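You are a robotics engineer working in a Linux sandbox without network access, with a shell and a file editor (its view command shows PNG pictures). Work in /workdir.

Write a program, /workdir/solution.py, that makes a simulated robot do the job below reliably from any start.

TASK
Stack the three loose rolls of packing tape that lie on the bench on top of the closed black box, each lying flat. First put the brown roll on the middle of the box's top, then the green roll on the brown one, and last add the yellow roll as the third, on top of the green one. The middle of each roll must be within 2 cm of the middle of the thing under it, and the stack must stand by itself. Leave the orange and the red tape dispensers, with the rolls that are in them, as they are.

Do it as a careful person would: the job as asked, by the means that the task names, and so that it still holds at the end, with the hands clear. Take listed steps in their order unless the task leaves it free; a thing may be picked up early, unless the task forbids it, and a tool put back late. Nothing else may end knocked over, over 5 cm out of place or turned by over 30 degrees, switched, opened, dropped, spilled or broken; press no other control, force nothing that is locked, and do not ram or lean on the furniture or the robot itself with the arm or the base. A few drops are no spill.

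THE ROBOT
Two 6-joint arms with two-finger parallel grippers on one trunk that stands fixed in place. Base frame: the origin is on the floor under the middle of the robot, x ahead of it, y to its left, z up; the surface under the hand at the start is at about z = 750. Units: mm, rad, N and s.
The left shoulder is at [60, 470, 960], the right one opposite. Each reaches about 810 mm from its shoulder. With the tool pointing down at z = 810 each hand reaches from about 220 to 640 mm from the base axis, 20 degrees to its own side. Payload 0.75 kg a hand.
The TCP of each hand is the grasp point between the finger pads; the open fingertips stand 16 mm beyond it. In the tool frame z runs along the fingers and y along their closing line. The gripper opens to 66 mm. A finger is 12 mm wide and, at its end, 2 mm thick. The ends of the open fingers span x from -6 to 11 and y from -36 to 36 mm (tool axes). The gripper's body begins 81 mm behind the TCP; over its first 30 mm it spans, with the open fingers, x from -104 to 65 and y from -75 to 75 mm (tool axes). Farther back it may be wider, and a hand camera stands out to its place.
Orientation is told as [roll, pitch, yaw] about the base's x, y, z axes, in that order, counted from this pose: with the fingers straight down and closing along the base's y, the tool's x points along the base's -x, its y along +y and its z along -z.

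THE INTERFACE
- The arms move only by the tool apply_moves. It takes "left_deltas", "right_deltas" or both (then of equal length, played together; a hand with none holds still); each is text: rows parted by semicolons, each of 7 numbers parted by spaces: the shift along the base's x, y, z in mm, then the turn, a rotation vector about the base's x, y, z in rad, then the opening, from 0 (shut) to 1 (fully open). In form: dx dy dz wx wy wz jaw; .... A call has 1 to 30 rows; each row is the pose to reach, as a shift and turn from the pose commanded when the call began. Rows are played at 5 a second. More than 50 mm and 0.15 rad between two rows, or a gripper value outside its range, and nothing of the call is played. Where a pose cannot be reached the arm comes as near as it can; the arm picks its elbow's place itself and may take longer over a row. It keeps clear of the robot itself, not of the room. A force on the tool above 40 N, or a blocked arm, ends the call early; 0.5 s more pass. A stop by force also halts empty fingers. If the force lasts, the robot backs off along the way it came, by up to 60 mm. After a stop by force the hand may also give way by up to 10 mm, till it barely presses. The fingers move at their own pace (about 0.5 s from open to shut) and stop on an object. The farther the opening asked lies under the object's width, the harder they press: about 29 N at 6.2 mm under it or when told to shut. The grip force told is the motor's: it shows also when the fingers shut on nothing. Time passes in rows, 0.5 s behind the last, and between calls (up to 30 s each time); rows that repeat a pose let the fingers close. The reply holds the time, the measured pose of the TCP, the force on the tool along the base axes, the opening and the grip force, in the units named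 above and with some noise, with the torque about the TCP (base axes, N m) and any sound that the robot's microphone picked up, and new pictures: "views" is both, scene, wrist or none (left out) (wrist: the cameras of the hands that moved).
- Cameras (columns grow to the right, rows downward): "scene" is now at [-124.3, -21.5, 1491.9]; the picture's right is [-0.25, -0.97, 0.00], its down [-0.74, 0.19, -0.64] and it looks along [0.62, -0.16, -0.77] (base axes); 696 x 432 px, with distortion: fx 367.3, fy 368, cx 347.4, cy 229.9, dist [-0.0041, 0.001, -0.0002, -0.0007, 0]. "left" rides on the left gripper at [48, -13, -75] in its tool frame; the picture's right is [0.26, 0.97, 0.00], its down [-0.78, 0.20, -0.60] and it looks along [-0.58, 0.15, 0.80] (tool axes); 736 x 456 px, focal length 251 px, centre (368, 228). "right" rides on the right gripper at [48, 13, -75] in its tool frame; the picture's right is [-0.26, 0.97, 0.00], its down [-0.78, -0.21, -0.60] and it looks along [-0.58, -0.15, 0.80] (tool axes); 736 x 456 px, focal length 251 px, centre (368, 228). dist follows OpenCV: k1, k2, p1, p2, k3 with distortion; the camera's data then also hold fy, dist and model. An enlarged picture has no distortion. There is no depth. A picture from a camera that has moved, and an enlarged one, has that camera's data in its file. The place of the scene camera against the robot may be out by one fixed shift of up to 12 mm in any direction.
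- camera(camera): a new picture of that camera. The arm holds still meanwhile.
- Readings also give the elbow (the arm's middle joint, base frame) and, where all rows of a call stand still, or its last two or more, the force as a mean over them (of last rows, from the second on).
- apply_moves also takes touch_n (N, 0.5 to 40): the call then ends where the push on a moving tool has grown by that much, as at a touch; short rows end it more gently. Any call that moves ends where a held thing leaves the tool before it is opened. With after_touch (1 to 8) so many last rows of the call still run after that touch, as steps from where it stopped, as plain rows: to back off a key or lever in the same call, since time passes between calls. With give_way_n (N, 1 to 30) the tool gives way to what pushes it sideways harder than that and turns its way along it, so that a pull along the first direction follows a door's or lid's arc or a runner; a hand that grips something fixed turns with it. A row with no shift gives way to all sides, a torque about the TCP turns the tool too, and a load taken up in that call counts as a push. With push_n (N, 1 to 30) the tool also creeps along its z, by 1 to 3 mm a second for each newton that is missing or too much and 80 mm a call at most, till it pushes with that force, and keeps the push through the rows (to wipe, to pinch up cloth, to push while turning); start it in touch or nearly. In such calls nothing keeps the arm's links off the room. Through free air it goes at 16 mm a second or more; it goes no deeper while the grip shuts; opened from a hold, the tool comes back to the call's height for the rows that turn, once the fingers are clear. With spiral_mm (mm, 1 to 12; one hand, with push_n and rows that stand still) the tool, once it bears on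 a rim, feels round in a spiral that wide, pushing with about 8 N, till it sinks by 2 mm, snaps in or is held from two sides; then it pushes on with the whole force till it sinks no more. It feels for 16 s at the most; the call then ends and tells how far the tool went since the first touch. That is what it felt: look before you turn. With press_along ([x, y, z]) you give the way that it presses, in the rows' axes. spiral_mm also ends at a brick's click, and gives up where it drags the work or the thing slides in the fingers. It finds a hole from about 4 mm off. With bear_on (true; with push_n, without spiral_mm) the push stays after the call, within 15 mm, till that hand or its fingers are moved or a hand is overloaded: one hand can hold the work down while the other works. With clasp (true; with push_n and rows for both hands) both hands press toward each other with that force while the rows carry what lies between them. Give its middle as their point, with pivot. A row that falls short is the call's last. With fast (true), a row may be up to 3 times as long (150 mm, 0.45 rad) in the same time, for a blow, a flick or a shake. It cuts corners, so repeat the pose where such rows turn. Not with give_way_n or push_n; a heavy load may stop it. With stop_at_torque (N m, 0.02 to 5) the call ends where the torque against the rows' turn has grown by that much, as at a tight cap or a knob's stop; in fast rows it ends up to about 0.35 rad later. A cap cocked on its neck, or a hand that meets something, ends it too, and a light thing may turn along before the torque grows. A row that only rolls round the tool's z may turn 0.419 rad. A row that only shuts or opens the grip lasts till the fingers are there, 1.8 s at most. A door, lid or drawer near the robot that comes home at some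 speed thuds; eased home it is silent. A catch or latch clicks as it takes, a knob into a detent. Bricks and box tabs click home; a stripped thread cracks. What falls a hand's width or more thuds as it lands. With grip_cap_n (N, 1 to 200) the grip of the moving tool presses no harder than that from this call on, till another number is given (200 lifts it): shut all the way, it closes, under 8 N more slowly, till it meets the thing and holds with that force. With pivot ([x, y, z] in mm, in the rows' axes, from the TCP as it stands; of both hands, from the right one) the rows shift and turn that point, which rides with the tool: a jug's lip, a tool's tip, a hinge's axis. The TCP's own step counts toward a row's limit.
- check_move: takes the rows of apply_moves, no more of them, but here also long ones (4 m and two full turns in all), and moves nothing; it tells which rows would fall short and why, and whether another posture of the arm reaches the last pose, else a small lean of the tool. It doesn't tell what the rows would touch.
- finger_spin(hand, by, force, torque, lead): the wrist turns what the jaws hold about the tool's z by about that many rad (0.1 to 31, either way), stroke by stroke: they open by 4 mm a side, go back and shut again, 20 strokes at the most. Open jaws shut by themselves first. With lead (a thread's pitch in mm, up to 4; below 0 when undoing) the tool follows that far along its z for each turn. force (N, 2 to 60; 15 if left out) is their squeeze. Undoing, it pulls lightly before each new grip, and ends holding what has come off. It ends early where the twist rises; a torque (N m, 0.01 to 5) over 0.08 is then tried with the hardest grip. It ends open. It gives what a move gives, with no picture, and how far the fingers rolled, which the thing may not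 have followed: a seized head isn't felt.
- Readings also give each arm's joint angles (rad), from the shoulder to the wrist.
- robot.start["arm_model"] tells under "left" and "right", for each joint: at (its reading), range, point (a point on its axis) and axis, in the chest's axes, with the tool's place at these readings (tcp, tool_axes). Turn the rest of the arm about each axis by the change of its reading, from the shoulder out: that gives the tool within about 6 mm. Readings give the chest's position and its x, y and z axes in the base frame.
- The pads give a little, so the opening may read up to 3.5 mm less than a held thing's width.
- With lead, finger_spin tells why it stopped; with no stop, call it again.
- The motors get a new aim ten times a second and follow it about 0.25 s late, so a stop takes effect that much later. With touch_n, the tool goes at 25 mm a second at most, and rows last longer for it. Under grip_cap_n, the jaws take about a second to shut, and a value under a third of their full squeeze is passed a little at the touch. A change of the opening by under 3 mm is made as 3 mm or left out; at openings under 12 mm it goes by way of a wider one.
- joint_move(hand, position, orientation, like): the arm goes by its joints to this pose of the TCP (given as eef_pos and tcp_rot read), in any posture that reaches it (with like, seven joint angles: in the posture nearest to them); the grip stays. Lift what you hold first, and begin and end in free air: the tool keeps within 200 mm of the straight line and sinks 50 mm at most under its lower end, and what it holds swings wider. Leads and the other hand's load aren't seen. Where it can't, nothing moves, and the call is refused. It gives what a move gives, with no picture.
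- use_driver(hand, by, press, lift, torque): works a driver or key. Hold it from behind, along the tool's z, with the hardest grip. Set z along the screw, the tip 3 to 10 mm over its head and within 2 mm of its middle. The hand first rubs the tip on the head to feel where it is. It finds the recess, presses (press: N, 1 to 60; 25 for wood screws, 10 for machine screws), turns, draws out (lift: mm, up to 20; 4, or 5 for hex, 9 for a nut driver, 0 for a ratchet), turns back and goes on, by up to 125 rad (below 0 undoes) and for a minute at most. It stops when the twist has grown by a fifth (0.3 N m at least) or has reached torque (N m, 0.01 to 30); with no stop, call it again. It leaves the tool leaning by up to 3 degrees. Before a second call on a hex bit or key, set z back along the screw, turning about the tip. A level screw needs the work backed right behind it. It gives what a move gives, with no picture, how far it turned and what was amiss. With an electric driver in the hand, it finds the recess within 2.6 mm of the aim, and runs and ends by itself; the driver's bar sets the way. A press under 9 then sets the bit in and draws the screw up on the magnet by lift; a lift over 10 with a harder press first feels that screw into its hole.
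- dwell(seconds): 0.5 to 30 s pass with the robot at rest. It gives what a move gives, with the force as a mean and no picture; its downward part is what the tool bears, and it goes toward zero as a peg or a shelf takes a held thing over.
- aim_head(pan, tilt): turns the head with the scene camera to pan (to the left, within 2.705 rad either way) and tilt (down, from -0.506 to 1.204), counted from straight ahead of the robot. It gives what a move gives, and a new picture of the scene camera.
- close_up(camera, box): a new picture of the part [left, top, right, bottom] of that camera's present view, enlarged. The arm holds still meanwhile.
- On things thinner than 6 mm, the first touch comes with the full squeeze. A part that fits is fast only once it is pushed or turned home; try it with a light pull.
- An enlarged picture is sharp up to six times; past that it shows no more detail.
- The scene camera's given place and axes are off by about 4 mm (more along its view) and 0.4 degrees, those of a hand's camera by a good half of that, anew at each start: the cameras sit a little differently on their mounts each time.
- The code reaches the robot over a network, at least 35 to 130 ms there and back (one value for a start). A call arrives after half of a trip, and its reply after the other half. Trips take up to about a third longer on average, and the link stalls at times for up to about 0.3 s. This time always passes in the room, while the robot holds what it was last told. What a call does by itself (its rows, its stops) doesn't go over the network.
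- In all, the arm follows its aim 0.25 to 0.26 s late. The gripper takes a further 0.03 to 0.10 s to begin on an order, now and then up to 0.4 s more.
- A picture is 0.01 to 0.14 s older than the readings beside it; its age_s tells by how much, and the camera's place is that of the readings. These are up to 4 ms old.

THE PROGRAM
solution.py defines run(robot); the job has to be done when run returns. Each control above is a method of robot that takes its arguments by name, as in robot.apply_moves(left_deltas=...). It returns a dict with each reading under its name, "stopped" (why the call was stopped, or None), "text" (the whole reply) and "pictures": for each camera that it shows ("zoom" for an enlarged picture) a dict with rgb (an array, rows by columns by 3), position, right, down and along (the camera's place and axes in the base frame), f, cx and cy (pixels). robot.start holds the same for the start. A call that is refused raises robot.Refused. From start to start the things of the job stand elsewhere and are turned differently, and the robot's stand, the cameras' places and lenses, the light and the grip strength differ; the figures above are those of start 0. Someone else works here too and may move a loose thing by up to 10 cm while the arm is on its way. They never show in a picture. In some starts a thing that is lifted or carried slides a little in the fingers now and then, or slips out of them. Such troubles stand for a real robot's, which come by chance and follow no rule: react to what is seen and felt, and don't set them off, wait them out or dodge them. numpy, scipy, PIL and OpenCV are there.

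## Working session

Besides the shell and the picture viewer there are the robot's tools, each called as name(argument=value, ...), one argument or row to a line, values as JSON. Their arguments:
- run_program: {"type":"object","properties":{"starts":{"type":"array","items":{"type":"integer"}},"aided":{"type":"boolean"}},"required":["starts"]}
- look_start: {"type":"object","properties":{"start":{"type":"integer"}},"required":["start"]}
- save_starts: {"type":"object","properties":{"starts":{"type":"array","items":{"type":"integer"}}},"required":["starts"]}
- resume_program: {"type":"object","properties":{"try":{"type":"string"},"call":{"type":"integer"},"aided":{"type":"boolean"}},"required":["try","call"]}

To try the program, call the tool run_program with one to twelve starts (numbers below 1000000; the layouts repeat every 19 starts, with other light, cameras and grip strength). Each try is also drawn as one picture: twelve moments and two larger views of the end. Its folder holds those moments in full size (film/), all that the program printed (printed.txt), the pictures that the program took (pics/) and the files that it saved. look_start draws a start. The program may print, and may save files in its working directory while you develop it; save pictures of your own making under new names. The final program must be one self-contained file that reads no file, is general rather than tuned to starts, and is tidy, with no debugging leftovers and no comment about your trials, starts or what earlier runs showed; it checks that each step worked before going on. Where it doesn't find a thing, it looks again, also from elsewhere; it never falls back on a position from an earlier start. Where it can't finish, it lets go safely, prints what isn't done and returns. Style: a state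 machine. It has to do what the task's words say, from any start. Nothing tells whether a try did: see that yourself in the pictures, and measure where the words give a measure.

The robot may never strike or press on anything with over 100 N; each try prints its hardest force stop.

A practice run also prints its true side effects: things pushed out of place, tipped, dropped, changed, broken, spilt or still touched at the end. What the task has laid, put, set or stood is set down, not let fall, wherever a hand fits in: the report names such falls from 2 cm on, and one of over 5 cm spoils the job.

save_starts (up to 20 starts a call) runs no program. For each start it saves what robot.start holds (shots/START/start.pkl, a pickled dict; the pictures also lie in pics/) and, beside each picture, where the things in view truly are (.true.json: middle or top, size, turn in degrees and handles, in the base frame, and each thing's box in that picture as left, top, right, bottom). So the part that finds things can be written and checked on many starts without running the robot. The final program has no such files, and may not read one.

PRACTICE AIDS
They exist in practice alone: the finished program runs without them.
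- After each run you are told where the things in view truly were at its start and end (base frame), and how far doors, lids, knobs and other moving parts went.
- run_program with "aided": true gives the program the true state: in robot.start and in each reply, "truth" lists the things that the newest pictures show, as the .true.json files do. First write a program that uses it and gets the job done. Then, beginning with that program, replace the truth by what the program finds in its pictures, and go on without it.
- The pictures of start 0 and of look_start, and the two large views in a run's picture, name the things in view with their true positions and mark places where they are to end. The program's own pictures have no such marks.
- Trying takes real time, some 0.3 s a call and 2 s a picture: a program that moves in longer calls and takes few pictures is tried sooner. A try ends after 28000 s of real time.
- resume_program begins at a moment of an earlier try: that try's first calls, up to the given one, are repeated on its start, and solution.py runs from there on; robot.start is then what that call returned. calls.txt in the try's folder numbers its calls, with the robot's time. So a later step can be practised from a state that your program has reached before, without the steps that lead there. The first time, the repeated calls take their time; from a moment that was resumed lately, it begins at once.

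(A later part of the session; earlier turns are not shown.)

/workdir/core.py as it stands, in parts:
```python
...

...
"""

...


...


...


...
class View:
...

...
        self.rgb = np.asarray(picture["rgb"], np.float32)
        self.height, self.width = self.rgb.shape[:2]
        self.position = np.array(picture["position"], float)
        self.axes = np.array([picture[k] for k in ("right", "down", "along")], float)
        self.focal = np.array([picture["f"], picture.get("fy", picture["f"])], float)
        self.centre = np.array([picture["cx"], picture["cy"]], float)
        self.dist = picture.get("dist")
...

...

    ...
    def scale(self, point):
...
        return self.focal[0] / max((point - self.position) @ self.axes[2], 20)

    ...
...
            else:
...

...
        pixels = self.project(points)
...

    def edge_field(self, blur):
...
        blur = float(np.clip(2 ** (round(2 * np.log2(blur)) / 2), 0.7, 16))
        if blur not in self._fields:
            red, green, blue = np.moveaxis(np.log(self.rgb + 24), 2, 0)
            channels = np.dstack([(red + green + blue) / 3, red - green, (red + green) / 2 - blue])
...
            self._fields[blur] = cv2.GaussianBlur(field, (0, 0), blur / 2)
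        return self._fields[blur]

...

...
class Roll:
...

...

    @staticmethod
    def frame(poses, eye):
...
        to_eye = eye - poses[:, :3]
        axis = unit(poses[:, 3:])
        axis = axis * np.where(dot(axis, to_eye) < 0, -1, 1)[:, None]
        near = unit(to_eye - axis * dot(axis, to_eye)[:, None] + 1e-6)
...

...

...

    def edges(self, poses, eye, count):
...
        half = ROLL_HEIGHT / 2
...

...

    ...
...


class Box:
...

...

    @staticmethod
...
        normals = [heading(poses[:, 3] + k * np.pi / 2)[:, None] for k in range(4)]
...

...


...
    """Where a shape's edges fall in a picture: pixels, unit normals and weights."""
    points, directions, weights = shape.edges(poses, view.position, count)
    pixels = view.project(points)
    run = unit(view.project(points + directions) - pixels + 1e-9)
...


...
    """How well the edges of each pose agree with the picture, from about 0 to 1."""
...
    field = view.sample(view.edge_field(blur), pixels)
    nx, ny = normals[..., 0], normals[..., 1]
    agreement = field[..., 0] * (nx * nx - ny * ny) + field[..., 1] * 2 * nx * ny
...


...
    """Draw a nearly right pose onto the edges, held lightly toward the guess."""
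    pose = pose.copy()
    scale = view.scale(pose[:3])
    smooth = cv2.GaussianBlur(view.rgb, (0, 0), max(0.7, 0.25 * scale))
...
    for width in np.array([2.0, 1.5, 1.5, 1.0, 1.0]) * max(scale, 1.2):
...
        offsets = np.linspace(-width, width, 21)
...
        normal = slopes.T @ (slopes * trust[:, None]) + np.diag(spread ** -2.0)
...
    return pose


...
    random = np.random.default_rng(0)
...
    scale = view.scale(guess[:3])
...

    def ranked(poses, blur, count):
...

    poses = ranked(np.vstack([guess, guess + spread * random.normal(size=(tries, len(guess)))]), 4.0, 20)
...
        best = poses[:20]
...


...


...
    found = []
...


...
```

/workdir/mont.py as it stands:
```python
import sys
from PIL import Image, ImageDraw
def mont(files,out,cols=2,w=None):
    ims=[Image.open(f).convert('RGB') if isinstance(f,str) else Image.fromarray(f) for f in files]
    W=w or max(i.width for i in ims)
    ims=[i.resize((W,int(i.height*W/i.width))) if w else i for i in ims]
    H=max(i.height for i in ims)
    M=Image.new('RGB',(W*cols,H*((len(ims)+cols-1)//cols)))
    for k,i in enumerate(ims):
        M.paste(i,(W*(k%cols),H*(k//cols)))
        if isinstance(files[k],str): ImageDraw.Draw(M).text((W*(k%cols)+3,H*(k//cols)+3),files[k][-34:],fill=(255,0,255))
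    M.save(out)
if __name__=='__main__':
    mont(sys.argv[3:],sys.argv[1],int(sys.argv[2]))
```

```bash
cd /workdir; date; ls . src; cat > src/head.py <<'EOF'
"""Stack the brown, the green and the yellow roll of tape on the black box.

A roll is wider than the jaws, so it is taken by its wall: one finger in the hole, one outside.
Things are found by fitting their known shapes to the edges and colours of the pictures. The
scene camera surveys the bench and guides a roll onto the stack; the hand's camera guides the
grip and watches the roll in the fingers. Lengths are in mm, angles in rad.
"""

from dataclasses import dataclass

import cv2
import numpy as np
from scipy.spatial.transform import Rotation

UP = np.array([0.0, 0.0, 1.0])

# The things of the job.
ORDER = ("brown", "green", "yellow")
ROLL_RADIUS = {"brown": 51.3, "green": 53.3, "yellow": 51.2}
ROLL_HEIGHT, HOLE_RADIUS, CORE_RADIUS = 48.0, 38.2, 41.1
BOX_WIDTH, BOX_HEIGHT = 128.5, 99.5         # between the middles of its rounded edges
BENCH_Z = 750.0
BENCH_X, BENCH_Y = (200.0, 820.0), (-700.0, 650.0)

# Ranges of hue (degrees) and saturation after white balance; "hub" is a dispenser's plastic.
PAINTS = {"brown": (12, 34, 0.27, 1.0), "green": (100, 165, 0.15, 1.0),
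          "yellow": (47, 72, 0.40, 1.0), "hub": (-20, 40, 0.65, 1.0)}

# The robot.
SHOULDER = {"left": np.array([60.0, 470.0, 960.0]), "right": np.array([60.0, -470.0, 960.0])}
PARKED = {"left": np.array([300.0, 400.0, 1060.0, 0, 0, 0]), "right": np.array([300.0, -460.0, 1060.0, 0, 0, 0])}
UPPER_ARM, FOREARM, HAND_LENGTH = 306.0, 300.0, 200.0
EASY_REACH, FULL_REACH = 535.0, 590.0       # from the shoulder to the wrist
PLATE_X, PLATE_Z = 185.0, 835.0             # the front edge of the plate that the arms stand on
FINGERS_DOWN = np.diag([-1.0, 1.0, -1.0])
FULL_OPENING = 66.0
SINK_LAG, RISE_LAG = 7.0, 12.0              # how far joint friction keeps the hand behind its command

# How the job is done.
GRIP_OPENING, RELEASE_OPENING = 44.0, 38.0
GRIP_DEPTH = 20.0                           # of the TCP under the roll's face
LOOK_BACK, READY_BACK = 105.0, 52.0         # stops on the way to a grip
HOVER_GAP = 18.0
CLUTTER_HEIGHT = 80.0
AIM_TOLERANCE, STACK_TOLERANCE = 6.0, 13.0
MOST_ROUNDS = 18


def unit(v):
    return v / np.linalg.norm(v, axis=-1, keepdims=True)


def dot(a, b):
    return (a * b).sum(-1)


def heading(angle):
    return np.stack([np.cos(angle), np.sin(angle), 0 * angle], -1)


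def apart(a, b):
    """The level distance between points or poses."""
    return np.linalg.norm(a[..., :2] - b[..., :2], axis=-1)


def turn_between(a, b):
    """The shortest turn that takes the unit vector a to b, as a rotation vector."""
    axis = np.cross(a, b)
    sine = np.linalg.norm(axis, axis=-1, keepdims=True)
    return axis / np.maximum(sine, 1e-9) * np.arctan2(sine, dot(a, b)[..., None])


def shifted(pose, shift):
    return np.r_[pose[:3] + shift, pose[3:]]


def grid(x_range, y_range, step, z):
    x, y = np.meshgrid(np.arange(*x_range, step), np.arange(*y_range, step))
    return np.stack([x, y, np.full(x.shape, float(z))], -1)


def combine(places, turns):
    """Every place with every turn, as poses."""
    return np.hstack([np.repeat(places, len(turns), 0), np.tile(turns, (len(places), 1))])


EOF
cat > src/vision.py <<'EOF'
# ---------------------------------------------------------------- pictures

class View:
    """One picture with its camera: projection, colours and edges."""

    def __init__(self, picture, white=None):
        self.rgb = np.asarray(picture["rgb"], np.float32)
        self.height, self.width = self.rgb.shape[:2]
        self.position = np.array(picture["position"], float)
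        self.axes = np.array([picture[k] for k in ("right", "down", "along")], float)
        self.focal = np.array([picture["f"], picture.get("fy", picture["f"])], float)
        self.centre = np.array([picture["cx"], picture["cy"]], float)
        self.dist = picture.get("dist")
        self.white = self.bench_colour() if white is None else white
        balanced = cv2.GaussianBlur(self.rgb, (0, 0), 1.0) / self.white.astype(np.float32)
        hue, self.saturation, self.value = np.moveaxis(cv2.cvtColor(balanced, cv2.COLOR_RGB2HSV), 2, 0)
        self.hue = (hue + 60) % 360 - 60
        self.light = self.white.mean() * float(np.percentile(self.value, 80))
        self.hidden = np.zeros((self.height, self.width), np.float32)
        self._fields, self._paints = {}, {}

    def bench_colour(self):
        """The colour cast of the light and the camera, from the pale surface in view."""
        colours = self.colours(grid(BENCH_X, BENCH_Y, 12, BENCH_Z))
        high, low = colours.max(1), colours.min(1)
        pale = colours[(high < 245) & (low > 60) & (low > 0.7 * high)]
        return np.median(pale / pale.mean(1, keepdims=True), 0) if len(pale) > 50 else np.ones(3)

    def project(self, points):
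        local = (points - self.position) @ self.axes.T
        xy = local[..., :2] / np.maximum(local[..., 2:], 5)
        if self.dist is not None:
            k1, k2, p1, p2, k3 = self.dist
            x, y = xy[..., 0], xy[..., 1]
            r2 = np.minimum(x * x + y * y, 4)
            gain = 1 + r2 * (k1 + r2 * (k2 + r2 * k3))
            xy = np.stack([x * gain + 2 * p1 * x * y + p2 * (r2 + 2 * x * x),
                           y * gain + p1 * (r2 + 2 * y * y) + 2 * p2 * x * y], -1)
        return xy * self.focal + self.centre - 0.5

    def scale(self, point):
        """Pixels to a millimetre at a point."""
        return self.focal[0] / max((point - self.position) @ self.axes[2], 20)

    def contains(self, pixels):
        return np.all((pixels >= 2) & (pixels < [self.width - 3, self.height - 3]), -1)

    def shows(self, pixels):
        return self.contains(pixels) & (self.sample(self.hidden, pixels)[..., 0] < 0.5)

    @staticmethod
    def sample(image, pixels):
        flat = pixels.reshape(-1, 2).astype(np.float32)
        padded = np.resize(flat, (len(flat) // 1024 + 1, 1024, 2))
        values = cv2.remap(image, padded, None, cv2.INTER_LINEAR, borderMode=cv2.BORDER_REPLICATE)
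        return values.reshape(len(padded) * 1024, -1)[:len(flat)].reshape(*pixels.shape[:-1], -1)

    def colours(self, points):
        pixels = self.project(points)
        return self.sample(self.rgb, pixels)[self.contains(pixels)]

    def paint(self, name):
        """1 where the picture has this colour, else 0."""
        if name not in self._paints:
            if name == "black":
                mask = (self.value < 0.27 * self.light) & (self.saturation * self.value < 11)
            else:
                hue_from, hue_to, least, most = PAINTS[name]
                mask = ((self.hue > hue_from) & (self.hue < hue_to) & (self.saturation > least)
                        & (self.saturation <= most) & (self.saturation * self.value > 7))
            self._paints[name] = mask.astype(np.float32)
        return self._paints[name]

    def share(self, name, points, weights=1.0):
        """The share of the points in view that have this colour."""
        pixels = self.project(points)
        weights = weights * self.shows(pixels)
        return (self.sample(self.paint(name), pixels)[..., 0] * weights).sum(-1) / (weights.sum(-1) + 1)

    def edge_field(self, blur):
        """The direction of the edges as (cos 2a, sin 2a), of a length near 1 on a clear edge."""
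        blur = float(np.clip(2 ** (round(2 * np.log2(blur)) / 2), 0.7, 16))
        if blur not in self._fields:
            red, green, blue = np.moveaxis(np.log(self.rgb + 24), 2, 0)
            channels = np.dstack([(red + green + blue) / 3, red - green, (red + green) / 2 - blue])
            smooth = cv2.GaussianBlur(channels, (0, 0), max(0.7, blur / 2))
            gx, gy = cv2.Sobel(smooth, cv2.CV_32F, 1, 0) / 8, cv2.Sobel(smooth, cv2.CV_32F, 0, 1) / 8
            xx, yy, xy = dot(gx, gx), dot(gy, gy), dot(gx, gy)
            faint = (0.05 / max(1.0, blur / 2)) ** 2
            field = np.dstack([xx - yy, 2 * xy]) / (xx + yy + faint)[..., None]
            self._fields[blur] = cv2.GaussianBlur(field, (0, 0), blur / 2)
        return self._fields[blur]

    def outline(self, points):
        """A mask of what a convex body with these corners covers."""
        mask = np.zeros_like(self.hidden)
        return cv2.fillConvexPoly(mask, cv2.convexHull(self.project(points).astype(np.int32)), 1.0)

    def hide_body(self, points):
        self.hidden = np.maximum(self.hidden, self.outline(points))

    def hide_balls(self, centres, radii):
        for centre, radius in zip(centres, radii):
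            cv2.circle(self.hidden, [int(v) for v in self.project(centre)], int(radius * self.scale(centre)), 1.0, -1)

    def hide_fingers(self):
        self.hidden = cv2.erode(self.paint("black"), np.ones((7, 7), np.uint8))


# ---------------------------------------------------------------- shapes

class Roll:
    """A roll of tape. Its pose is its middle and its axis; if covered, only its tread shows."""

    def __init__(self, colour, covered=False):
        self.colour, self.radius, self.covered = colour, ROLL_RADIUS[colour], covered

    @staticmethod
    def frame(poses, eye):
        """For each pose two radial directions, the first toward the eye, and the axis toward the eye."""
        to_eye = eye - poses[:, :3]
        axis = unit(poses[:, 3:])
        axis = axis * np.where(dot(axis, to_eye) < 0, -1, 1)[:, None]
        near = unit(to_eye - axis * dot(axis, to_eye)[:, None] + 1e-6)
        return np.stack([near, np.cross(axis, near), axis], 1), dot(to_eye, near)[:, None], dot(to_eye, axis)[:, None]

    def rings(self, poses, eye, rings, count):
        """Points on rings, each given by its radius and its height over the middle."""
        around = heading((np.arange(count) + 0.5) * 2 * np.pi / count)
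        local = np.vstack([radius * around + height * UP for radius, height in rings])
        return poses[:, None, :3] + local @ self.frame(poses, eye)[0]

    def facing(self, poses, eye, count):
        """Round the roll: where the face, the tread and the hole's far rim can be seen."""
        _, eye_out, eye_up = self.frame(poses, eye)
        turn = (np.arange(count) + 0.5) * 2 * np.pi / count
        face = (eye_up > ROLL_HEIGHT / 2 + 0 * turn) & (not self.covered)
        tread = eye_out * np.cos(turn) > self.radius
        part = ROLL_HEIGHT / (eye_up + ROLL_HEIGHT / 2)
        at_face = np.hypot(HOLE_RADIUS * np.cos(turn) * (1 - part) + eye_out * part,
                           HOLE_RADIUS * np.sin(turn) * (1 - part))
        return 1.0 * face, 1.0 * tread, 1.0 * (face & (at_face < HOLE_RADIUS - 2))

    def edges(self, poses, eye, count):
        """Points on the edges, the edges' directions there, and how much each point counts."""
        half = ROLL_HEIGHT / 2
        basis, eye_out, _ = self.frame(poses, eye)
        face, tread, through = self.facing(poses, eye, count)
        circles = self.rings(poses, eye, [(HOLE_RADIUS, half), (CORE_RADIUS, half), (self.radius, half),
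                                          (self.radius, -half), (HOLE_RADIUS, -half)], count)
        axis = basis[:, None, 2]
        heights = np.linspace(-0.8, 0.8, max(3, count // 8))[None, :, None] * half
        graze = np.arccos(np.minimum(self.radius / eye_out, 1))
        flanks = np.hstack([poses[:, None, :3] + self.radius * heading(sign * graze) @ basis + heights * axis
                            for sign in (-1, 1)])
        along = np.cross(axis, circles - poses[:, None, :3]) / self.radius
        return (np.hstack([circles, flanks]), np.hstack([along, np.broadcast_to(axis, flanks.shape)]),
                np.hstack([face, face, np.maximum(face, tread), tread, 0.5 * through,
                           np.broadcast_to(graze > 0.65, flanks.shape[:2])]))

    def painted(self, poses, eye):
        """Points on the tape, and how much each counts."""
        face, tread, _ = self.facing(poses, eye, 16)
        rings = [(46.0, ROLL_HEIGHT / 2), (self.radius, 14.0), (self.radius, -14.0)]
        return self.rings(poses, eye, rings, 16), np.hstack([face, tread, tread])

    def corners(self, pose, margin=0.0):
        rings = [(self.radius + margin, sign * (ROLL_HEIGHT / 2 + margin)) for sign in (-1, 1)]
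        return self.rings(pose[None], pose[:3] + [1.0, 2.0, 3.0], rings, 24)[0]

    def distance(self, pose, points):
        offset = points - pose[:3]
        height = offset @ pose[3:]
        outward = np.sqrt(np.maximum(dot(offset, offset) - height ** 2, 0))
        return solid_distance(outward - self.radius, np.abs(height) - ROLL_HEIGHT / 2)

    def looks_right(self, view, pose):
        """Whether it has its own colour, and no dispenser's hub in its hole."""
        points, weights = self.painted(pose[None], view.position)
        shares = {colour: view.share(colour, points, weights)[0] for colour in ORDER}
        hub = view.share("hub", self.rings(pose[None], view.position, [(33.0, ROLL_HEIGHT / 2)], 32))[0]
        return shares[self.colour] >= max(0.15, *shares.values()) and (self.covered or hub < 0.35)


class Box:
    """The upright box. Its pose is the middle of its top and its turn."""

    colour = "black"

    @staticmethod
    def walls(poses, eye):
        normals = [heading(poses[:, 3] + k * np.pi / 2)[:, None] for k in range(4)]
        return normals, [dot(eye - poses[:, None, :3], normal) > BOX_WIDTH / 2 for normal in normals]

    def edges(self, poses, eye, count):
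        along = np.linspace(-0.85, 0.85, max(3, count // 4))[None, :, None]
        top, drop = poses[:, None, :3], BOX_HEIGHT * UP
        normals, facing = self.walls(poses, eye)
        parts = []
        for k in range(4):
            out, across = normals[k], normals[(k + 1) % 4]
            rim = top + BOX_WIDTH / 2 * (out + along * across)
            post = top + BOX_WIDTH / 2 * (out + across) - drop * (1 + along) / 2
            parts += [(rim, across, np.where(facing[k], 0.4, 1.0)), (rim - drop, across, 0.7 * facing[k]),
                      (post, UP, 0.7 * (facing[k] != facing[(k + 1) % 4]))]
        return (np.hstack([p for p, _, _ in parts]),
                np.hstack([np.broadcast_to(d, p.shape) for p, d, _ in parts]),
                np.hstack([np.broadcast_to(w, p.shape[:2]) for p, _, w in parts]))

    def painted(self, poses, eye):
        a, b = (g.reshape(1, -1, 1) for g in np.meshgrid([-0.8, 0, 0.8], [-0.8, 0, 0.8]))
        top = poses[:, None, :3]
        normals, facing = self.walls(poses, eye)
        points = [top + BOX_WIDTH / 2 * (n + a * np.cross(UP, n)) - BOX_HEIGHT * UP * (1 + b) / 2 for n in normals]
        points.append(top + BOX_WIDTH / 2 * (a * normals[0] + b * normals[1]))
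        return np.hstack(points), np.repeat(np.hstack(facing + [np.ones((len(poses), 1))]), 9, 1)

    @staticmethod
    def corners(pose, margin=0.0):
        top = pose[:3] + (BOX_WIDTH / 2 + margin) * np.sqrt(2) * heading(pose[3] + np.pi * np.arange(0.25, 2, 0.5))
        return np.vstack([top + margin * UP, top - (BOX_HEIGHT + margin) * UP])

    @staticmethod
    def distance(pose, points):
        offset = points - pose[:3]
        sides = [np.abs(offset @ heading(pose[3] + k * np.pi / 2)) - BOX_WIDTH / 2 for k in (0, 1)]
        return solid_distance(*sides, offset[..., 2])

    def looks_right(self, view, pose):
        return view.share("black", *self.painted(pose[None], view.position))[0] > 0.4


def solid_distance(*beyond):
    """The distance from a solid, given how far a point lies beyond each of its square-set faces."""
    beyond = np.array(beyond)
    return np.linalg.norm(np.maximum(beyond, 0), axis=0) + np.minimum(beyond.max(0), 0)


# ---------------------------------------------------------------- fitting shapes to pictures

def edge_pixels(view, shape, poses, count):
    """Where a shape's edges fall in a picture: pixels, unit normals and weights."""
    points, directions, weights = shape.edges(poses, view.position, count)
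    pixels = view.project(points)
    run = unit(view.project(points + directions) - pixels + 1e-9)
    return pixels, np.stack([-run[..., 1], run[..., 0]], -1), weights * view.shows(pixels)


def edge_score(view, shape, poses, blur, count):
    """How well the edges of each pose agree with the picture, from about 0 to 1."""
    pixels, normals, weights = edge_pixels(view, shape, poses, count)
    field = view.sample(view.edge_field(blur), pixels)
    nx, ny = normals[..., 0], normals[..., 1]
    agreement = field[..., 0] * (nx * nx - ny * ny) + field[..., 1] * 2 * nx * ny
    return dot(agreement, weights) / (weights.sum(1) + 0.2 * count)


def in_batches(function, poses):
    return np.concatenate([function(poses[start:start + 1000]) for start in range(0, len(poses), 1000)])


def paint_score(view, shape, poses):
    return in_batches(lambda some: view.share(shape.colour, *shape.painted(some, view.position)), poses)


def merit(view, shape, poses, blur, count):
    edges = in_batches(lambda some: edge_score(view, shape, some, blur, count), poses)
    return edges + 0.25 * paint_score(view, shape, poses)


def snap(view, shape, pose, guess, spread):
    """Draw a nearly right pose onto the edges, held lightly toward the guess."""
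    pose = pose.copy()
    scale = view.scale(pose[:3])
    smooth = cv2.GaussianBlur(view.rgb, (0, 0), max(0.7, 0.25 * scale))
    nudges = np.where(np.arange(len(pose)) < 3, 0.2, 0.004)
    for width in np.array([2.0, 1.5, 1.5, 1.0, 1.0]) * max(scale, 1.2):
        pixels, normals, weights = edge_pixels(view, shape, np.vstack([pose, pose + np.diag(nudges)]), 72)
        offsets = np.linspace(-width, width, 21)
        across = normals[0][:, None]
        probe = pixels[0][:, None] + offsets[:, None] * across
        contrast = np.linalg.norm(view.sample(smooth, probe + 0.6 * across)
                                  - view.sample(smooth, probe - 0.6 * across), axis=2)
        miss, strength = offsets[contrast.argmax(1)], contrast.max(1)
        trust = weights[0] * (strength > 4) * strength / (strength + 8) * (1 - (miss / width) ** 2)
        trust /= max(scale, 1.0) ** 2
        slopes = dot(pixels[1:] - pixels[0], normals[0]).T / nudges
        normal = slopes.T @ (slopes * trust[:, None]) + np.diag(spread ** -2.0)
        pose += np.linalg.solve(normal, slopes.T @ (trust * miss) + (guess - pose) / spread ** 2)
    return pose


def fit(view, shape, guess, spread, tries=2000):
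    """The pose near the guess that suits the picture best, and the score of its edges."""
    random = np.random.default_rng(0)
    spread = np.array(spread, float)
    scale = view.scale(guess[:3])
    stride = np.minimum(spread, np.where(np.arange(len(guess)) < 3, 5.0, 0.08))

    def ranked(poses, blur, count):
        stray = (((poses - guess) / spread) ** 2).sum(1)
        return poses[np.argsort(0.004 * stray - merit(view, shape, poses, blur * scale, count))]

    poses = ranked(np.vstack([guess, guess + spread * random.normal(size=(tries, len(guess)))]), 4.0, 20)
    for blur, shrink in ((2.8, 0.8), (2.0, 0.6), (2.0, 0.4), (1.4, 0.3), (1.0, 0.2)):
        best = poses[:20]
        poses = ranked(np.vstack([best, *(best + shrink * stride * random.normal(size=(15, *best.shape)))]), blur, 28)
    pose = ranked(np.array([snap(view, shape, pose, guess, spread) for pose in poses[[0, 3, 9]]]), 0.7, 72)[0]
    if isinstance(shape, Roll):
        pose[3:] = unit(pose[3:])
    return pose, edge_score(view, shape, pose[None], 0.7 * scale, 72)[0]


def measure(view, shape, guess, spread, least=0.4, tries=2000):
    """The shape's pose near the guess, or None if the picture doesn't show it there."""
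    pose, score = fit(view, shape, guess, spread, tries)
    return pose if score >= least and shape.looks_right(view, pose) else None


def candidates(view, shape, places, turns, most):
    """The likeliest poses of a shape among all these places and turns, well apart."""
    places = places.reshape(-1, 3)
    scale = view.scale(places.mean(0))
    nearby = cv2.blur(view.paint(shape.colour), (int(110 * scale) + 1,) * 2)
    pixels = view.project(places)
    poses = combine(places[view.contains(pixels) & (view.sample(nearby, pixels)[:, 0] > 0.08)], turns)
    if len(poses):
        poses = poses[paint_score(view, shape, poses) > 0.3]
    if len(poses):
        poses = poses[np.argsort(-merit(view, shape, poses, 4.0 * scale, 20))]
    found = []
    while len(poses) and len(found) < most:
        found.append(poses[0])
        poses = poses[apart(poses, poses[0]) > 35]
    return found


EOF
cat > src/hand.py <<'EOF'
# ---------------------------------------------------------------- the hand and the arm
# A hand pose is the TCP, the tool's lean from straight down (a level rotation vector) and its yaw.
# A grip is the pose of a roll in the tool's frame.

def tool_axes(poses):
    lean = np.concatenate([poses[..., 3:5], 0 * poses[..., 5:]], -1)
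    return (Rotation.from_rotvec(lean) * Rotation.from_rotvec(poses[..., 5:] * UP)).as_matrix() @ FINGERS_DOWN


def hand_pose(hand, position, axes):
    """The pose with these axes, its yaw counted so that the wrist never has to pass its stop."""
    lean = turn_between(-UP, axes[..., 2])
    level = Rotation.from_rotvec(-lean).as_matrix() @ axes @ FINGERS_DOWN
    outward = position - HAND_LENGTH * axes[..., 2] - SHOULDER[hand]
    bearing = np.arctan2(outward[..., 1], outward[..., 0])
    yaw = bearing + (np.arctan2(level[..., 1, 0], level[..., 0, 0]) - bearing + np.pi) % (2 * np.pi) - np.pi
    return np.concatenate([position, lean[..., :2], yaw[..., None]], -1)


def wall_grip(colour, side, lean):
    """The grip on a roll's wall, with the roll to one side and the fingers leaning along the wall."""
    axis = np.array([-np.sin(lean), 0, -np.cos(lean)])
    wall = np.array([-2.5, side * (HOLE_RADIUS + ROLL_RADIUS[colour]) / 2, 0])
    return np.r_[-wall - axis * (ROLL_HEIGHT / 2 - GRIP_DEPTH * np.cos(lean)), axis]


def grip_on(pose, roll):
    axes = tool_axes(pose)
    return np.r_[(roll[:3] - pose[:3]) @ axes, roll[3:] @ axes]


def roll_in(pose, grip):
    axes = tool_axes(pose)
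    return np.r_[pose[:3] + axes @ grip[:3], axes @ grip[3:]]


def pose_for(hand, grip, roll, like, spin=0.0):
    """The hand pose nearest to `like` that has this grip on the roll, then spun about the roll's axis."""
    axes = tool_axes(like)
    turn = Rotation.from_rotvec(np.multiply.outer(spin, roll[3:])) * Rotation.from_rotvec(
        turn_between(axes @ grip[3:], roll[3:]))
    axes = turn.as_matrix() @ axes
    return hand_pose(hand, roll[:3] - axes @ grip[:3], axes)


def backed_off(poses, distance):
    return np.concatenate([poses[..., :3] - distance * tool_axes(poses)[..., 2], poses[..., 3:]], -1)


def raised(poses, height):
    return poses + [0, 0, height, 0, 0, 0]


def limbs(hand, poses):
    """The wrist's place, its distance from the shoulder, and the directions of forearm and elbow axis."""
    wrist = poses[..., :3] - HAND_LENGTH * tool_axes(poses)[..., 2]
    outward = wrist - SHOULDER[hand]
    reach = np.linalg.norm(outward, axis=-1)
    bend = np.arccos(np.minimum((reach ** 2 + FOREARM ** 2 - UPPER_ARM ** 2) / (2 * reach * FOREARM), 1))
    slope = (np.arcsin(outward[..., 2] / reach) - bend)[..., None]
    level = unit(outward * [1, 1, 0])
    return wrist, reach, level * np.cos(slope) + UP * np.sin(slope), np.cross(UP, level)


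def excess(value, limit, scale):
    return (np.maximum(value - limit, 0) / scale) ** 2


def strain(hand, poses):
    """A cost that grows as the arm nears its full reach, a joint's stop or a straight wrist."""
    axes = tool_axes(poses)
    fingers = axes[..., 2]
    wrist, reach, forearm, elbow_axis = limbs(hand, poses)
    wrist_axis = unit(np.cross(forearm, fingers) + 1e-9)
    pitch = np.arccos(np.clip(dot(forearm, fingers), -1, 1))
    twist = np.arccos(np.clip(dot(wrist_axis, elbow_axis), -1, 1))
    spin = np.arccos(np.clip(dot(wrist_axis, axes[..., 1]), -1, 1))
    elbow_rise = (wrist - FOREARM * forearm - SHOULDER[hand])[..., 2]
    return (excess(reach, EASY_REACH, 22) + excess(reach, FULL_REACH - 12, 2) + excess(-reach, -240, 15)
            + excess(-elbow_rise, -75, 5) + excess(pitch, 1.95, 0.04) + excess(-pitch, -0.5, 0.08)
            + excess(twist, 1.2, 0.2) + excess(spin, 2.4, 0.1) + 0.12 * spin ** 2)


def within_reach(hand, pose):
    """The pose, drawn level toward the shoulder as far as the arm needs."""
    outward = limbs(hand, pose)[0] - SHOULDER[hand]
    most = np.sqrt(max((FULL_REACH - 10) ** 2 - outward[2] ** 2, 0))
    return shifted(pose, -unit(outward * [1, 1, 0]) * max(np.linalg.norm(outward[:2]) - most, 0))


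def hand_balls(hand, poses, opening, load=None):
    """Balls that cover the fingers, the gripper, the forearm and any load: their centres and radii."""
    eye = -13 if hand == "left" else 13
    balls = [(2, side * (opening / 2 + out), z, radius) for side in (-1, 1)
             for out, z, radius in ((2, 10, 6), (5, -5, 9), (9, -20, 13), (15, -40, 19), (15, -64, 21))]
    balls += [(0, y, -106, 27) for y in (-52, -18, 18, 52)]
    balls += [(-84, 0, -112, 33), (-45, 0, -125, 20), (48, eye, -75, 13), (36, eye, -102, 11),
              (0, 0, -145, 35), (0, 0, -195, 42)]
    if load is not None:
        shape, grip = load
        balls += [(*corner, 8) for corner in shape.corners(grip, -7)[::2]]
    balls = np.array(balls, float)
    wrist, _, forearm, _ = limbs(hand, poses)
    centres = poses[..., None, :3] + balls[:, :3] @ np.swapaxes(tool_axes(poses), -1, -2)
    arm = wrist[..., None, :] - np.array([[60], [125], [190]]) * forearm[..., None, :]
    return np.concatenate([centres, arm], -2), np.r_[balls[:, 3], 42, 42, 42]


def steps(start, stops, stride):
    """Poses from the start through the stops, no more than a stride or a small turn apart."""
    poses = []
    for stop in stops:
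        way = stop - start
        count = int(np.ceil(max(np.linalg.norm(way[:3]) / stride, np.linalg.norm(way[3:]) / 0.11, 1)))
        poses += [start + way * (k + 1) / count for k in range(count)]
        start = stop
    return np.array(poses)


class Arm:
    """One arm: its last readings, and the pose that it is commanded to."""

    def __init__(self, robot, hand):
        self.robot, self.hand = robot, hand
        self.read(robot.start)
        self.command = self.pose.copy()
        self.jaw = FULL_OPENING

    def read(self, reply):
        axes = Rotation.from_euler("xyz", reply[self.hand + "_tcp_rot"]).as_matrix() @ FINGERS_DOWN
        self.pose = hand_pose(self.hand, np.array(reply[self.hand + "_eef_pos"], float), axes)
        self.opening = reply[self.hand + "_opening"]

    @property
    def lag(self):
        """How far the hand stands above its command."""
        return self.pose[2] - self.command[2]

    def move(self, stops, jaw=None, stride=35.0, **options):
        """Command the hand through the stops. False if it was stopped or fell short."""
        self.jaw = self.jaw if jaw is None else jaw
        poses = steps(self.command, stops, stride)
        for start in range(0, len(poses), 22):
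            part = poses[start:start + 22]
            part = np.vstack([part, part[-1]])
            turns = Rotation.from_matrix(tool_axes(part) @ tool_axes(self.command).T).as_rotvec()
            rows = np.c_[part[:, :3] - self.command[:3], turns, np.full(len(part), self.jaw / FULL_OPENING)]
            text = "; ".join(" ".join(f"{value:.4f}" for value in row) for row in rows)
            reply = self.robot.apply_moves(**{self.hand + "_deltas": text}, **options)
            self.read(reply)
            if reply["stopped"] or "out of reach" in reply["text"]:
                self.command = self.pose.copy()
                return False
            self.command = part[-1]
        return True

    def correct(self, *poses, **options):
        """Move on by as much as these poses lie from the measured one."""
        return self.move([self.command + pose - self.pose for pose in poses], **options)

    def set_jaw(self, opening):
        self.move([self.command], jaw=opening)

    def rise(self, height):
        return self.move([within_reach(self.hand, raised(self.pose, height + RISE_LAG))], stride=20.0)

    def look(self):
        view = View(self.robot.camera(camera=self.hand)["pictures"][self.hand])
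        view.hide_fingers()
        return view


EOF
cat > src/world.py <<'EOF'
# ---------------------------------------------------------------- what is on the bench

FLAT = UP[None]
TILTS = (0.35, 0.7, 1.1, np.pi / 2)
CELL = 4.0


@dataclass
class Bench:
    """What one survey showed, in the scene camera's reckoning."""

    box: np.ndarray
    rolls: dict                 # colour: pose, of all rolls that were found
    stacked: int                # how many of them, in their order, lie one on another on the box
    clutter: np.ndarray = None  # for each cell of the bench, the distance to anything else

    @property
    def height(self):
        return self.box[2] - BOX_HEIGHT

    def seat(self, level):
        """The pose in which the roll of this level is to lie."""
        if level == 0:
            return np.r_[self.box[:3] + ROLL_HEIGHT / 2 * UP, UP]
        return np.r_[self.rolls[ORDER[level - 1]][:2], self.box[2] + ROLL_HEIGHT * (level + 0.5), UP]

    def map_clutter(self, view):
        """Mark the cells over which something dark or coloured stands that is not a thing of the job."""
        known = view.outline(Box.corners(self.box, 5))
        for colour, pose in self.rolls.items():
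            known = np.maximum(known, view.outline(Roll(colour).corners(pose, 5)))
        busy = (view.value < 0.3 * view.light) | ((view.saturation > 0.3) & (view.value > 40))
        busy = busy.astype(np.float32) * (1 - known)
        layers = [view.project(grid(BENCH_X, BENCH_Y, CELL, self.height + z)) for z in (10, 28, 46)]
        seen = np.array([view.sample(busy, pixels)[..., 0] > 0.5 for pixels in layers])
        unseen = np.array([view.sample(known, pixels)[..., 0] > 0.5 for pixels in layers])
        taken = (seen.any(0) & ((seen | unseen).sum(0) >= 2) & (seen | unseen)[0]).astype(np.uint8)
        taken = cv2.morphologyEx(taken, cv2.MORPH_OPEN, np.ones((3, 3), np.uint8))
        self.clutter = CELL * cv2.distanceTransform(1 - taken, cv2.DIST_L2, 5)

    def distance(self, points, without=None):
        """How far points are from the box, the rolls and the robot's plate."""
        distance = np.minimum(Box.distance(self.box, points),
                              solid_distance(points[..., 0] - PLATE_X, points[..., 2] - PLATE_Z))
        for colour, pose in self.rolls.items():
            if colour != without:
                distance = np.minimum(distance, Roll(colour).distance(pose, points))
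        return distance

    def clutter_distance(self, points):
        level = View.sample(self.clutter, (points[..., :2] - [BENCH_X[0], BENCH_Y[0]]) / CELL)[..., 0]
        return solid_distance(level, points[..., 2] - self.height - CLUTTER_HEIGHT)

    def crowding(self, balls, without=None):
        """A cost for each hand pose that grows as its balls come near to anything."""
        centres, radii = balls
        solid = (self.distance(centres, without) - radii).min(-1)
        clutter = (self.clutter_distance(centres) - radii).min(-1)
        floor = (centres[..., 2] - self.height - radii).min(-1)
        return (excess(-solid, -28, 10) + excess(-solid, -6, 2) + excess(-clutter, -28, 13) + excess(-floor, -8, 2))

    def free_spots(self, near, without):
        """Poses for a roll on the bare bench, the roomiest and nearest first."""
        spots = grid((300, 620), (-400, 400), 20, self.height + ROLL_HEIGHT / 2).reshape(-1, 3)
        room = np.minimum(self.distance(spots, without), self.clutter_distance(spots))
        cost = excess(-room, -125, 12) + apart(spots, near) / 150
        return combine(spots[np.argsort(cost)], FLAT)


class Head:
    """The scene camera."""

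    AIMS = ((-0.05, 0.88), (0.3, 0.85), (-0.4, 0.85))

    def __init__(self, robot):
        self.robot, self.view, self.aimed = robot, None, None

    def aim(self, index):
        if index != self.aimed:
            pan, tilt = self.AIMS[index]
            self.view = View(self.robot.aim_head(pan=pan, tilt=tilt)["pictures"]["scene"])
            self.aimed = index

    def close_up(self, point, half_height):
        """An enlarged picture round a point, at least so many mm to each side."""
        size = np.array([self.view.width, self.view.height])
        half = np.minimum(size / self.view.height * half_height * self.view.scale(point[:3]), size / 2)
        middle = np.clip(self.view.project(point[:3]), half, size - half)
        box = [int(value) for value in np.r_[middle - half, middle + half]]
        return View(self.robot.close_up(camera="scene", box=box)["pictures"]["zoom"], self.view.white)

    def overview(self):
        pan = self.AIMS[self.aimed][0]
        return self.close_up(self.view.position * [1, 1, 0] + 560 * heading(np.array(pan)) + BENCH_Z * UP, 330)

    def find_box(self, overview):
        """The box's pose and a close view of it, or None."""
        places = grid((BENCH_X[0] + 40, BENCH_X[1]), BENCH_Y, 10, BENCH_Z + BOX_HEIGHT)
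        for guess in candidates(overview, Box(), places, np.arange(0, np.pi / 2, np.pi / 18)[:, None], 4):
            guess, score = fit(overview, Box(), guess, [8, 8, 8, 0.1], 600)
            if score > 0.35:
                view = self.close_up(guess[:3] + 15 * UP, 140)
                pose = measure(view, Box(), guess, [5, 5, 6, 0.04], 0.42)
                if pose is not None:
                    return pose, view
        return None

    @staticmethod
    def read_stack(view, box):
        """The poses of the rolls that lie in their order on the box, from the bottom up."""
        for level in (2, 1, 0):
            shape = Roll(ORDER[level])
            places = grid((-70, 71), (-70, 71), 5, ROLL_HEIGHT * (level + 0.5)) + box[:3]
            for guess in candidates(view, shape, places, FLAT, 1):
                top = measure(view, shape, guess, [4, 4, 3, 0.03, 0.03, 0.001], 0.45, 600)
                if top is None or abs(top[2] - guess[2]) > 10:
                    continue
                stack = [top]
                for colour in ORDER[:level][::-1]:
                    view.hide_body(Roll(colour).corners(stack[0], -3))
                    below = np.r_[stack[0][:3] - ROLL_HEIGHT * UP, UP]
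                    stack.insert(0, measure(view, Roll(colour, True), below, [9, 9, 1, 0.005, 0.005, 0.001], 0.2))
                    if stack[0] is None:
                        break
                else:
                    view.hide_body(shape.corners(stack[0], 2))
                    return stack
                view.hidden[:] = 0
        return []

    def find_roll(self, overview, colour, box):
        """The pose of a loose roll, with its axis upward or toward the camera, or None."""
        shape = Roll(colour)
        floor = box[2] - BOX_HEIGHT
        searches = [(grid(BENCH_X, BENCH_Y, 6, floor + ROLL_HEIGHT / 2), FLAT, [4, 4, 4, 0.03, 0.03, 0.001])]
        axes = [np.sin(tilt) * heading(np.arange(0, 2 * np.pi, np.pi / 9)) + np.cos(tilt) * UP for tilt in TILTS]
        for tilt, turns in zip(TILTS, axes):
            height = floor + shape.radius * np.sin(tilt) + ROLL_HEIGHT / 2 * np.cos(tilt)
            searches.append((grid(BENCH_X, BENCH_Y, 10, height), turns, [8, 8, 8, 0.15, 0.15, 0.15]))
        for level in range(3):
            places = grid((-80, 81), (-80, 81), 8, ROLL_HEIGHT * (level + 0.6)) + box[:3]
            searches.append((places, np.vstack([FLAT, axes[0]]), [8, 8, 8, 0.15, 0.15, 0.05]))
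        for group in (searches[:1], searches[1:]):
            fits = [(*fit(overview, shape, guess, spread, 500), spread) for places, turns, spread in group
                    for guess in candidates(overview, shape, places, turns, 4 if len(group) == 1 else 2)]
            fits = [f for f in fits if f[1] > 0.35 and shape.looks_right(overview, f[0])]
            for guess, _, spread in sorted(fits, key=lambda f: -f[1])[:3]:
                pose = measure(self.close_up(guess, 85), shape, guess, spread, 0.45, 800)
                if pose is not None:
                    return np.r_[pose[:3], pose[3:] * (-1 if pose[5] < 0 else 1)]
        return None


# ---------------------------------------------------------------- planning

SPINS = np.radians(np.arange(0, 360, 10))
LEANS = np.radians([0, 12, -12, 22, -22, 33, -33, 45, -45])


@dataclass
class Plan:
    colour: str
    hand: str
    grip: np.ndarray        # the roll in the tool's frame
    pick: np.ndarray        # the hand pose for taking it
    seat: np.ndarray        # the roll's pose at its goal, as the scene camera reckons
    level: int              # the goal's level on the box, or None on the bench
    cost: float


def pick_costs(bench, hand, colour, poses):
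    costs = strain(hand, poses) + 0.5 * strain(hand, raised(poses, 80)) + excess(np.hypot(*poses.T[3:5]), 0.85, 0.05)
    for back in (0, READY_BACK, LOOK_BACK):
        costs += bench.crowding(hand_balls(hand, backed_off(poses, back), GRIP_OPENING), colour) * (0.3 if back else 1)
    return costs


def place_costs(bench, hand, colour, poses, seat, eye):
    """As for a pick, and the less of the roll the scene camera would see, the higher."""
    centres, radii = hand_balls(hand, poses, RELEASE_OPENING)
    points, _, weights = Roll(colour).edges(seat[None], eye, 16)
    points = points[weights > 0.6]
    offsets = centres[:, :, None] - points
    ahead = dot(offsets, unit(eye - points))
    blocked = ((ahead > 0) & (dot(offsets, offsets) - ahead ** 2 < radii[:, None] ** 2)).any(1).mean(1)
    return (strain(hand, raised(poses, 55)) + bench.crowding((centres, radii), colour) + excess(blocked, 0.3, 0.2))


def plan_transfer(bench, colour, seat, level, eye, failed):
    """The easiest hand and grip that can take the roll and also lay it in its seat."""
    roll = bench.rolls[colour]
    faces = [roll] if roll[5] > 0.5 else [roll, roll * [1, 1, 1, -1, -1, -1]]
    best = None
    for hand in SHOULDER:
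        for side in (1, -1):
            for lean in LEANS:
                grip = wall_grip(colour, side, lean)
                picks = np.vstack([pose_for(hand, grip, face, PARKED[hand], SPINS) for face in faces])
                costs = pick_costs(bench, hand, colour, picks)
                for pose in failed:
                    costs += 3 * (np.linalg.norm((picks - pose) / [25, 25, 25, 0.3, 0.3, 0.6], axis=1) < 1)
                places = pose_for(hand, grip, seat, PARKED[hand], SPINS)
                cost = costs.min() + place_costs(bench, hand, colour, places, seat, eye).min() + (lean / 0.35) ** 2
                if best is None or cost < best.cost:
                    best = Plan(colour, hand, grip, picks[costs.argmin()], seat, level, cost)
    return best


def route(bench, arm, goal, load=None, lift=0.0):
    """Stops that lead over everything to the goal and reach it from above."""
    hand = arm.hand
    start = within_reach(hand, raised(arm.pose, lift))
    best, widest = None, -np.inf
    for height in np.arange(min(start[2], goal[2]), 1130, 20):
        first = within_reach(hand, raised(start, max(height - start[2], 0)))
        second = within_reach(hand, raised(goal, max(height - goal[2], 20)))
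        centres, radii = hand_balls(hand, steps(first, [first, second], 15), max(arm.jaw, arm.opening), load)
        room = np.minimum(bench.distance(centres, load and load[0].colour), bench.clutter_distance(centres) + 10)
        room = (np.minimum(room, centres[..., 2] - bench.height) - radii).min()
        if room > widest:
            best, widest = [start, first, second], room
        if room > 28:
            break
    return [raised(stop, RISE_LAG) for stop in best] + [raised(goal, -SINK_LAG)]


EOF
cat > src/job.py <<'EOF'
# ---------------------------------------------------------------- the job

class Job:
    """The state machine. Each state does one step, checks it, and returns the next state."""

    def __init__(self, robot):
        self.robot = robot
        self.arms = {hand: Arm(robot, hand) for hand in SHOULDER}
        self.head = Head(robot)
        self.bench = None       # the last survey
        self.plan = None
        self.holding = False
        self.shift = None       # from the scene camera's reckoning to that of the working arm
        self.laid = set()       # the rolls that were last let go resting in their seat
        self.failed = []        # hand poses at which a grip has failed
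        self.rounds = 0
        self.trouble = None

    def run(self):
        state = self.clear_view
        while state is not None:
            try:
                state = state()
            except self.robot.Refused as refusal:
                self.trouble = f"the robot refused a call ({refusal})"
                state = None if state == self.give_up else self.give_up

    # ---- helpers

    @property
    def arm(self):
        return self.arms[self.plan.hand]

    @property
    def load(self):
        return (Roll(self.plan.colour), self.plan.grip) if self.holding else None

    def fingers_full(self):
        return 7 < self.arm.opening < 27

    def retry(self, trouble):
        """Note what went wrong, and begin again with a look at the bench."""
        print(f"{trouble}; looking again")
        self.trouble = trouble
        return self.clear_view

    def park(self, arm):
        if np.linalg.norm((arm.pose - PARKED[arm.hand])[:3]) < 35:
            return
        if self.bench is None:
            arm.move([within_reach(arm.hand, raised(arm.pose, max(1040 - arm.pose[2], 0))), PARKED[arm.hand]])
        else:
            arm.move(route(self.bench, arm, PARKED[arm.hand], self.load if arm is self.arm else None))

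    def sight_roll(self, expected, spread, tilt):
        """The roll as the hand's camera sees it, in the arm's reckoning, or None."""
        return measure(self.arm.look(), Roll(self.plan.colour), expected, [spread] * 3 + [tilt] * 3, 0.38, 4000)

    def check_grip(self):
        """Measure how the roll sits in the fingers now."""
        roll = self.sight_roll(roll_in(self.arm.pose, self.plan.grip), 5, 0.1)
        if roll is not None:
            self.plan.grip = grip_on(self.arm.pose, roll)

    def sight_load(self, height_spread):
        """The held roll as the scene camera sees it, or None, and the picture with hand and roll hidden."""
        expected = shifted(roll_in(self.arm.pose, self.plan.grip), -self.shift)
        view = self.head.close_up(self.plan.seat[:3] - 30 * UP, 130)
        view.hide_balls(*hand_balls(self.arm.hand, shifted(self.arm.pose, -self.shift), self.arm.opening))
        shape = Roll(self.plan.colour)
        roll = measure(view, shape, expected, [8, 8, height_spread, 0.05, 0.05, 0.01], 0.3, 3000)
        if roll is not None:
            self.shift = self.shift + expected[:3] - roll[:3]
        view.hide_body(shape.corners(expected if roll is None else roll, 2))
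        return roll, view

    def seat_is_there(self, view):
        """Whether the thing that is to carry the roll still stands where the survey saw it."""
        level = self.plan.level
        if level is None:
            return True
        if level == 0:
            shape, pose, spread = Box(), self.bench.box, [8, 8, 1, 0.08]
        else:
            shape, pose, spread = Roll(ORDER[level - 1], True), self.bench.rolls[ORDER[level - 1]], [6, 6, 1] + [0.005] * 3
        now = measure(view, shape, pose, spread, 0.25, 800)
        return now is not None and apart(now, pose) < 7

    def aim_load(self, roll, gap):
        """The hand pose that makes the held roll lie level, so far over its seat."""
        actual = roll_in(self.arm.pose, self.plan.grip) if roll is None else shifted(roll, self.shift)
        goal = shifted(self.plan.seat, self.shift + gap * UP)
        return pose_for(self.arm.hand, grip_on(self.arm.pose, actual), goal, self.arm.pose)

    # ---- states

    def clear_view(self):
        """Take both hands out of the scene camera's way."""
        self.rounds += 1
        if self.rounds > MOST_ROUNDS:
            return self.give_up
        for arm in self.arms.values():
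            self.park(arm)
        return self.lost_roll if self.holding and not self.fingers_full() else self.survey

    def survey(self):
        """Find the box, the stack on it and the loose rolls; turn the head if something is missing."""
        held = self.plan.colour if self.holding else None
        bench = None
        for aim in range(len(Head.AIMS)):
            self.head.aim(aim)
            overview = self.head.overview()
            if bench is None:
                found = self.head.find_box(overview)
                if found is None:
                    continue
                box, view = found
                stack = self.head.read_stack(view, box)
                if stack:
                    box = fit(view, Box(), box, [3, 3, 3, 0.02], 300)[0]
                bench, map_view = Bench(box, dict(zip(ORDER, stack)), len(stack)), overview
            for colour in ORDER:
                if colour not in bench.rolls and colour != held:
                    pose = self.head.find_roll(overview, colour, bench.box)
                    if pose is not None:
                        bench.rolls[colour] = pose
            if held or bench.stacked == len(ORDER) or ORDER[bench.stacked] in bench.rolls:
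                break
        self.head.aim(0)
        if bench is None:
            return self.retry("the black box was not found")
        bench.map_clutter(map_view)
        self.bench = bench
        return self.choose

    def choose(self):
        """Decide which roll goes where next."""
        bench = self.bench
        sound = 0
        while (sound < bench.stacked and ORDER[sound] in self.laid
               and apart(bench.rolls[ORDER[sound]], bench.seat(sound)) < STACK_TOLERANCE):
            sound += 1
        if sound == len(ORDER):
            return self.finish
        colour = ORDER[sound]
        in_the_way = [other for other in ORDER[sound + 1:] if other in bench.rolls
                      and apart(bench.rolls[other], bench.box) < 100 and bench.rolls[other][2] > bench.box[2]]
        if self.holding:
            fits = self.plan.colour == colour and not in_the_way
            self.plan.level = sound if fits else None
            self.plan.seat = bench.seat(sound) if fits else bench.free_spots(self.arm.pose, None)[0]
            return self.carry
        if in_the_way:
            colour = max(in_the_way, key=lambda other: bench.rolls[other][2])
            seat, level = bench.free_spots(bench.box, colour)[0], None
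        elif colour in bench.rolls:
            seat, level = bench.seat(sound), sound
        else:
            return self.retry(f"the {colour} roll was not found")
        self.plan = plan_transfer(bench, colour, seat, level, self.head.view.position, self.failed)
        if self.plan.cost > 80:
            return self.retry(f"no safe grip on the {colour} roll is within reach")
        print(f"taking the {colour} roll with the {self.plan.hand} hand")
        return self.approach

    def approach(self):
        """Bring the open fingers over the roll's wall, guided by the hand's camera."""
        arm, plan = self.arm, self.plan
        surveyed = roll_in(plan.pick, plan.grip)
        if not arm.move(route(self.bench, arm, backed_off(plan.pick, LOOK_BACK)), jaw=GRIP_OPENING):
            self.failed.append(plan.pick)
            return self.retry(f"the hand was stopped on its way to the {plan.colour} roll")
        roll = self.sight_roll(surveyed, 11, 0.05)
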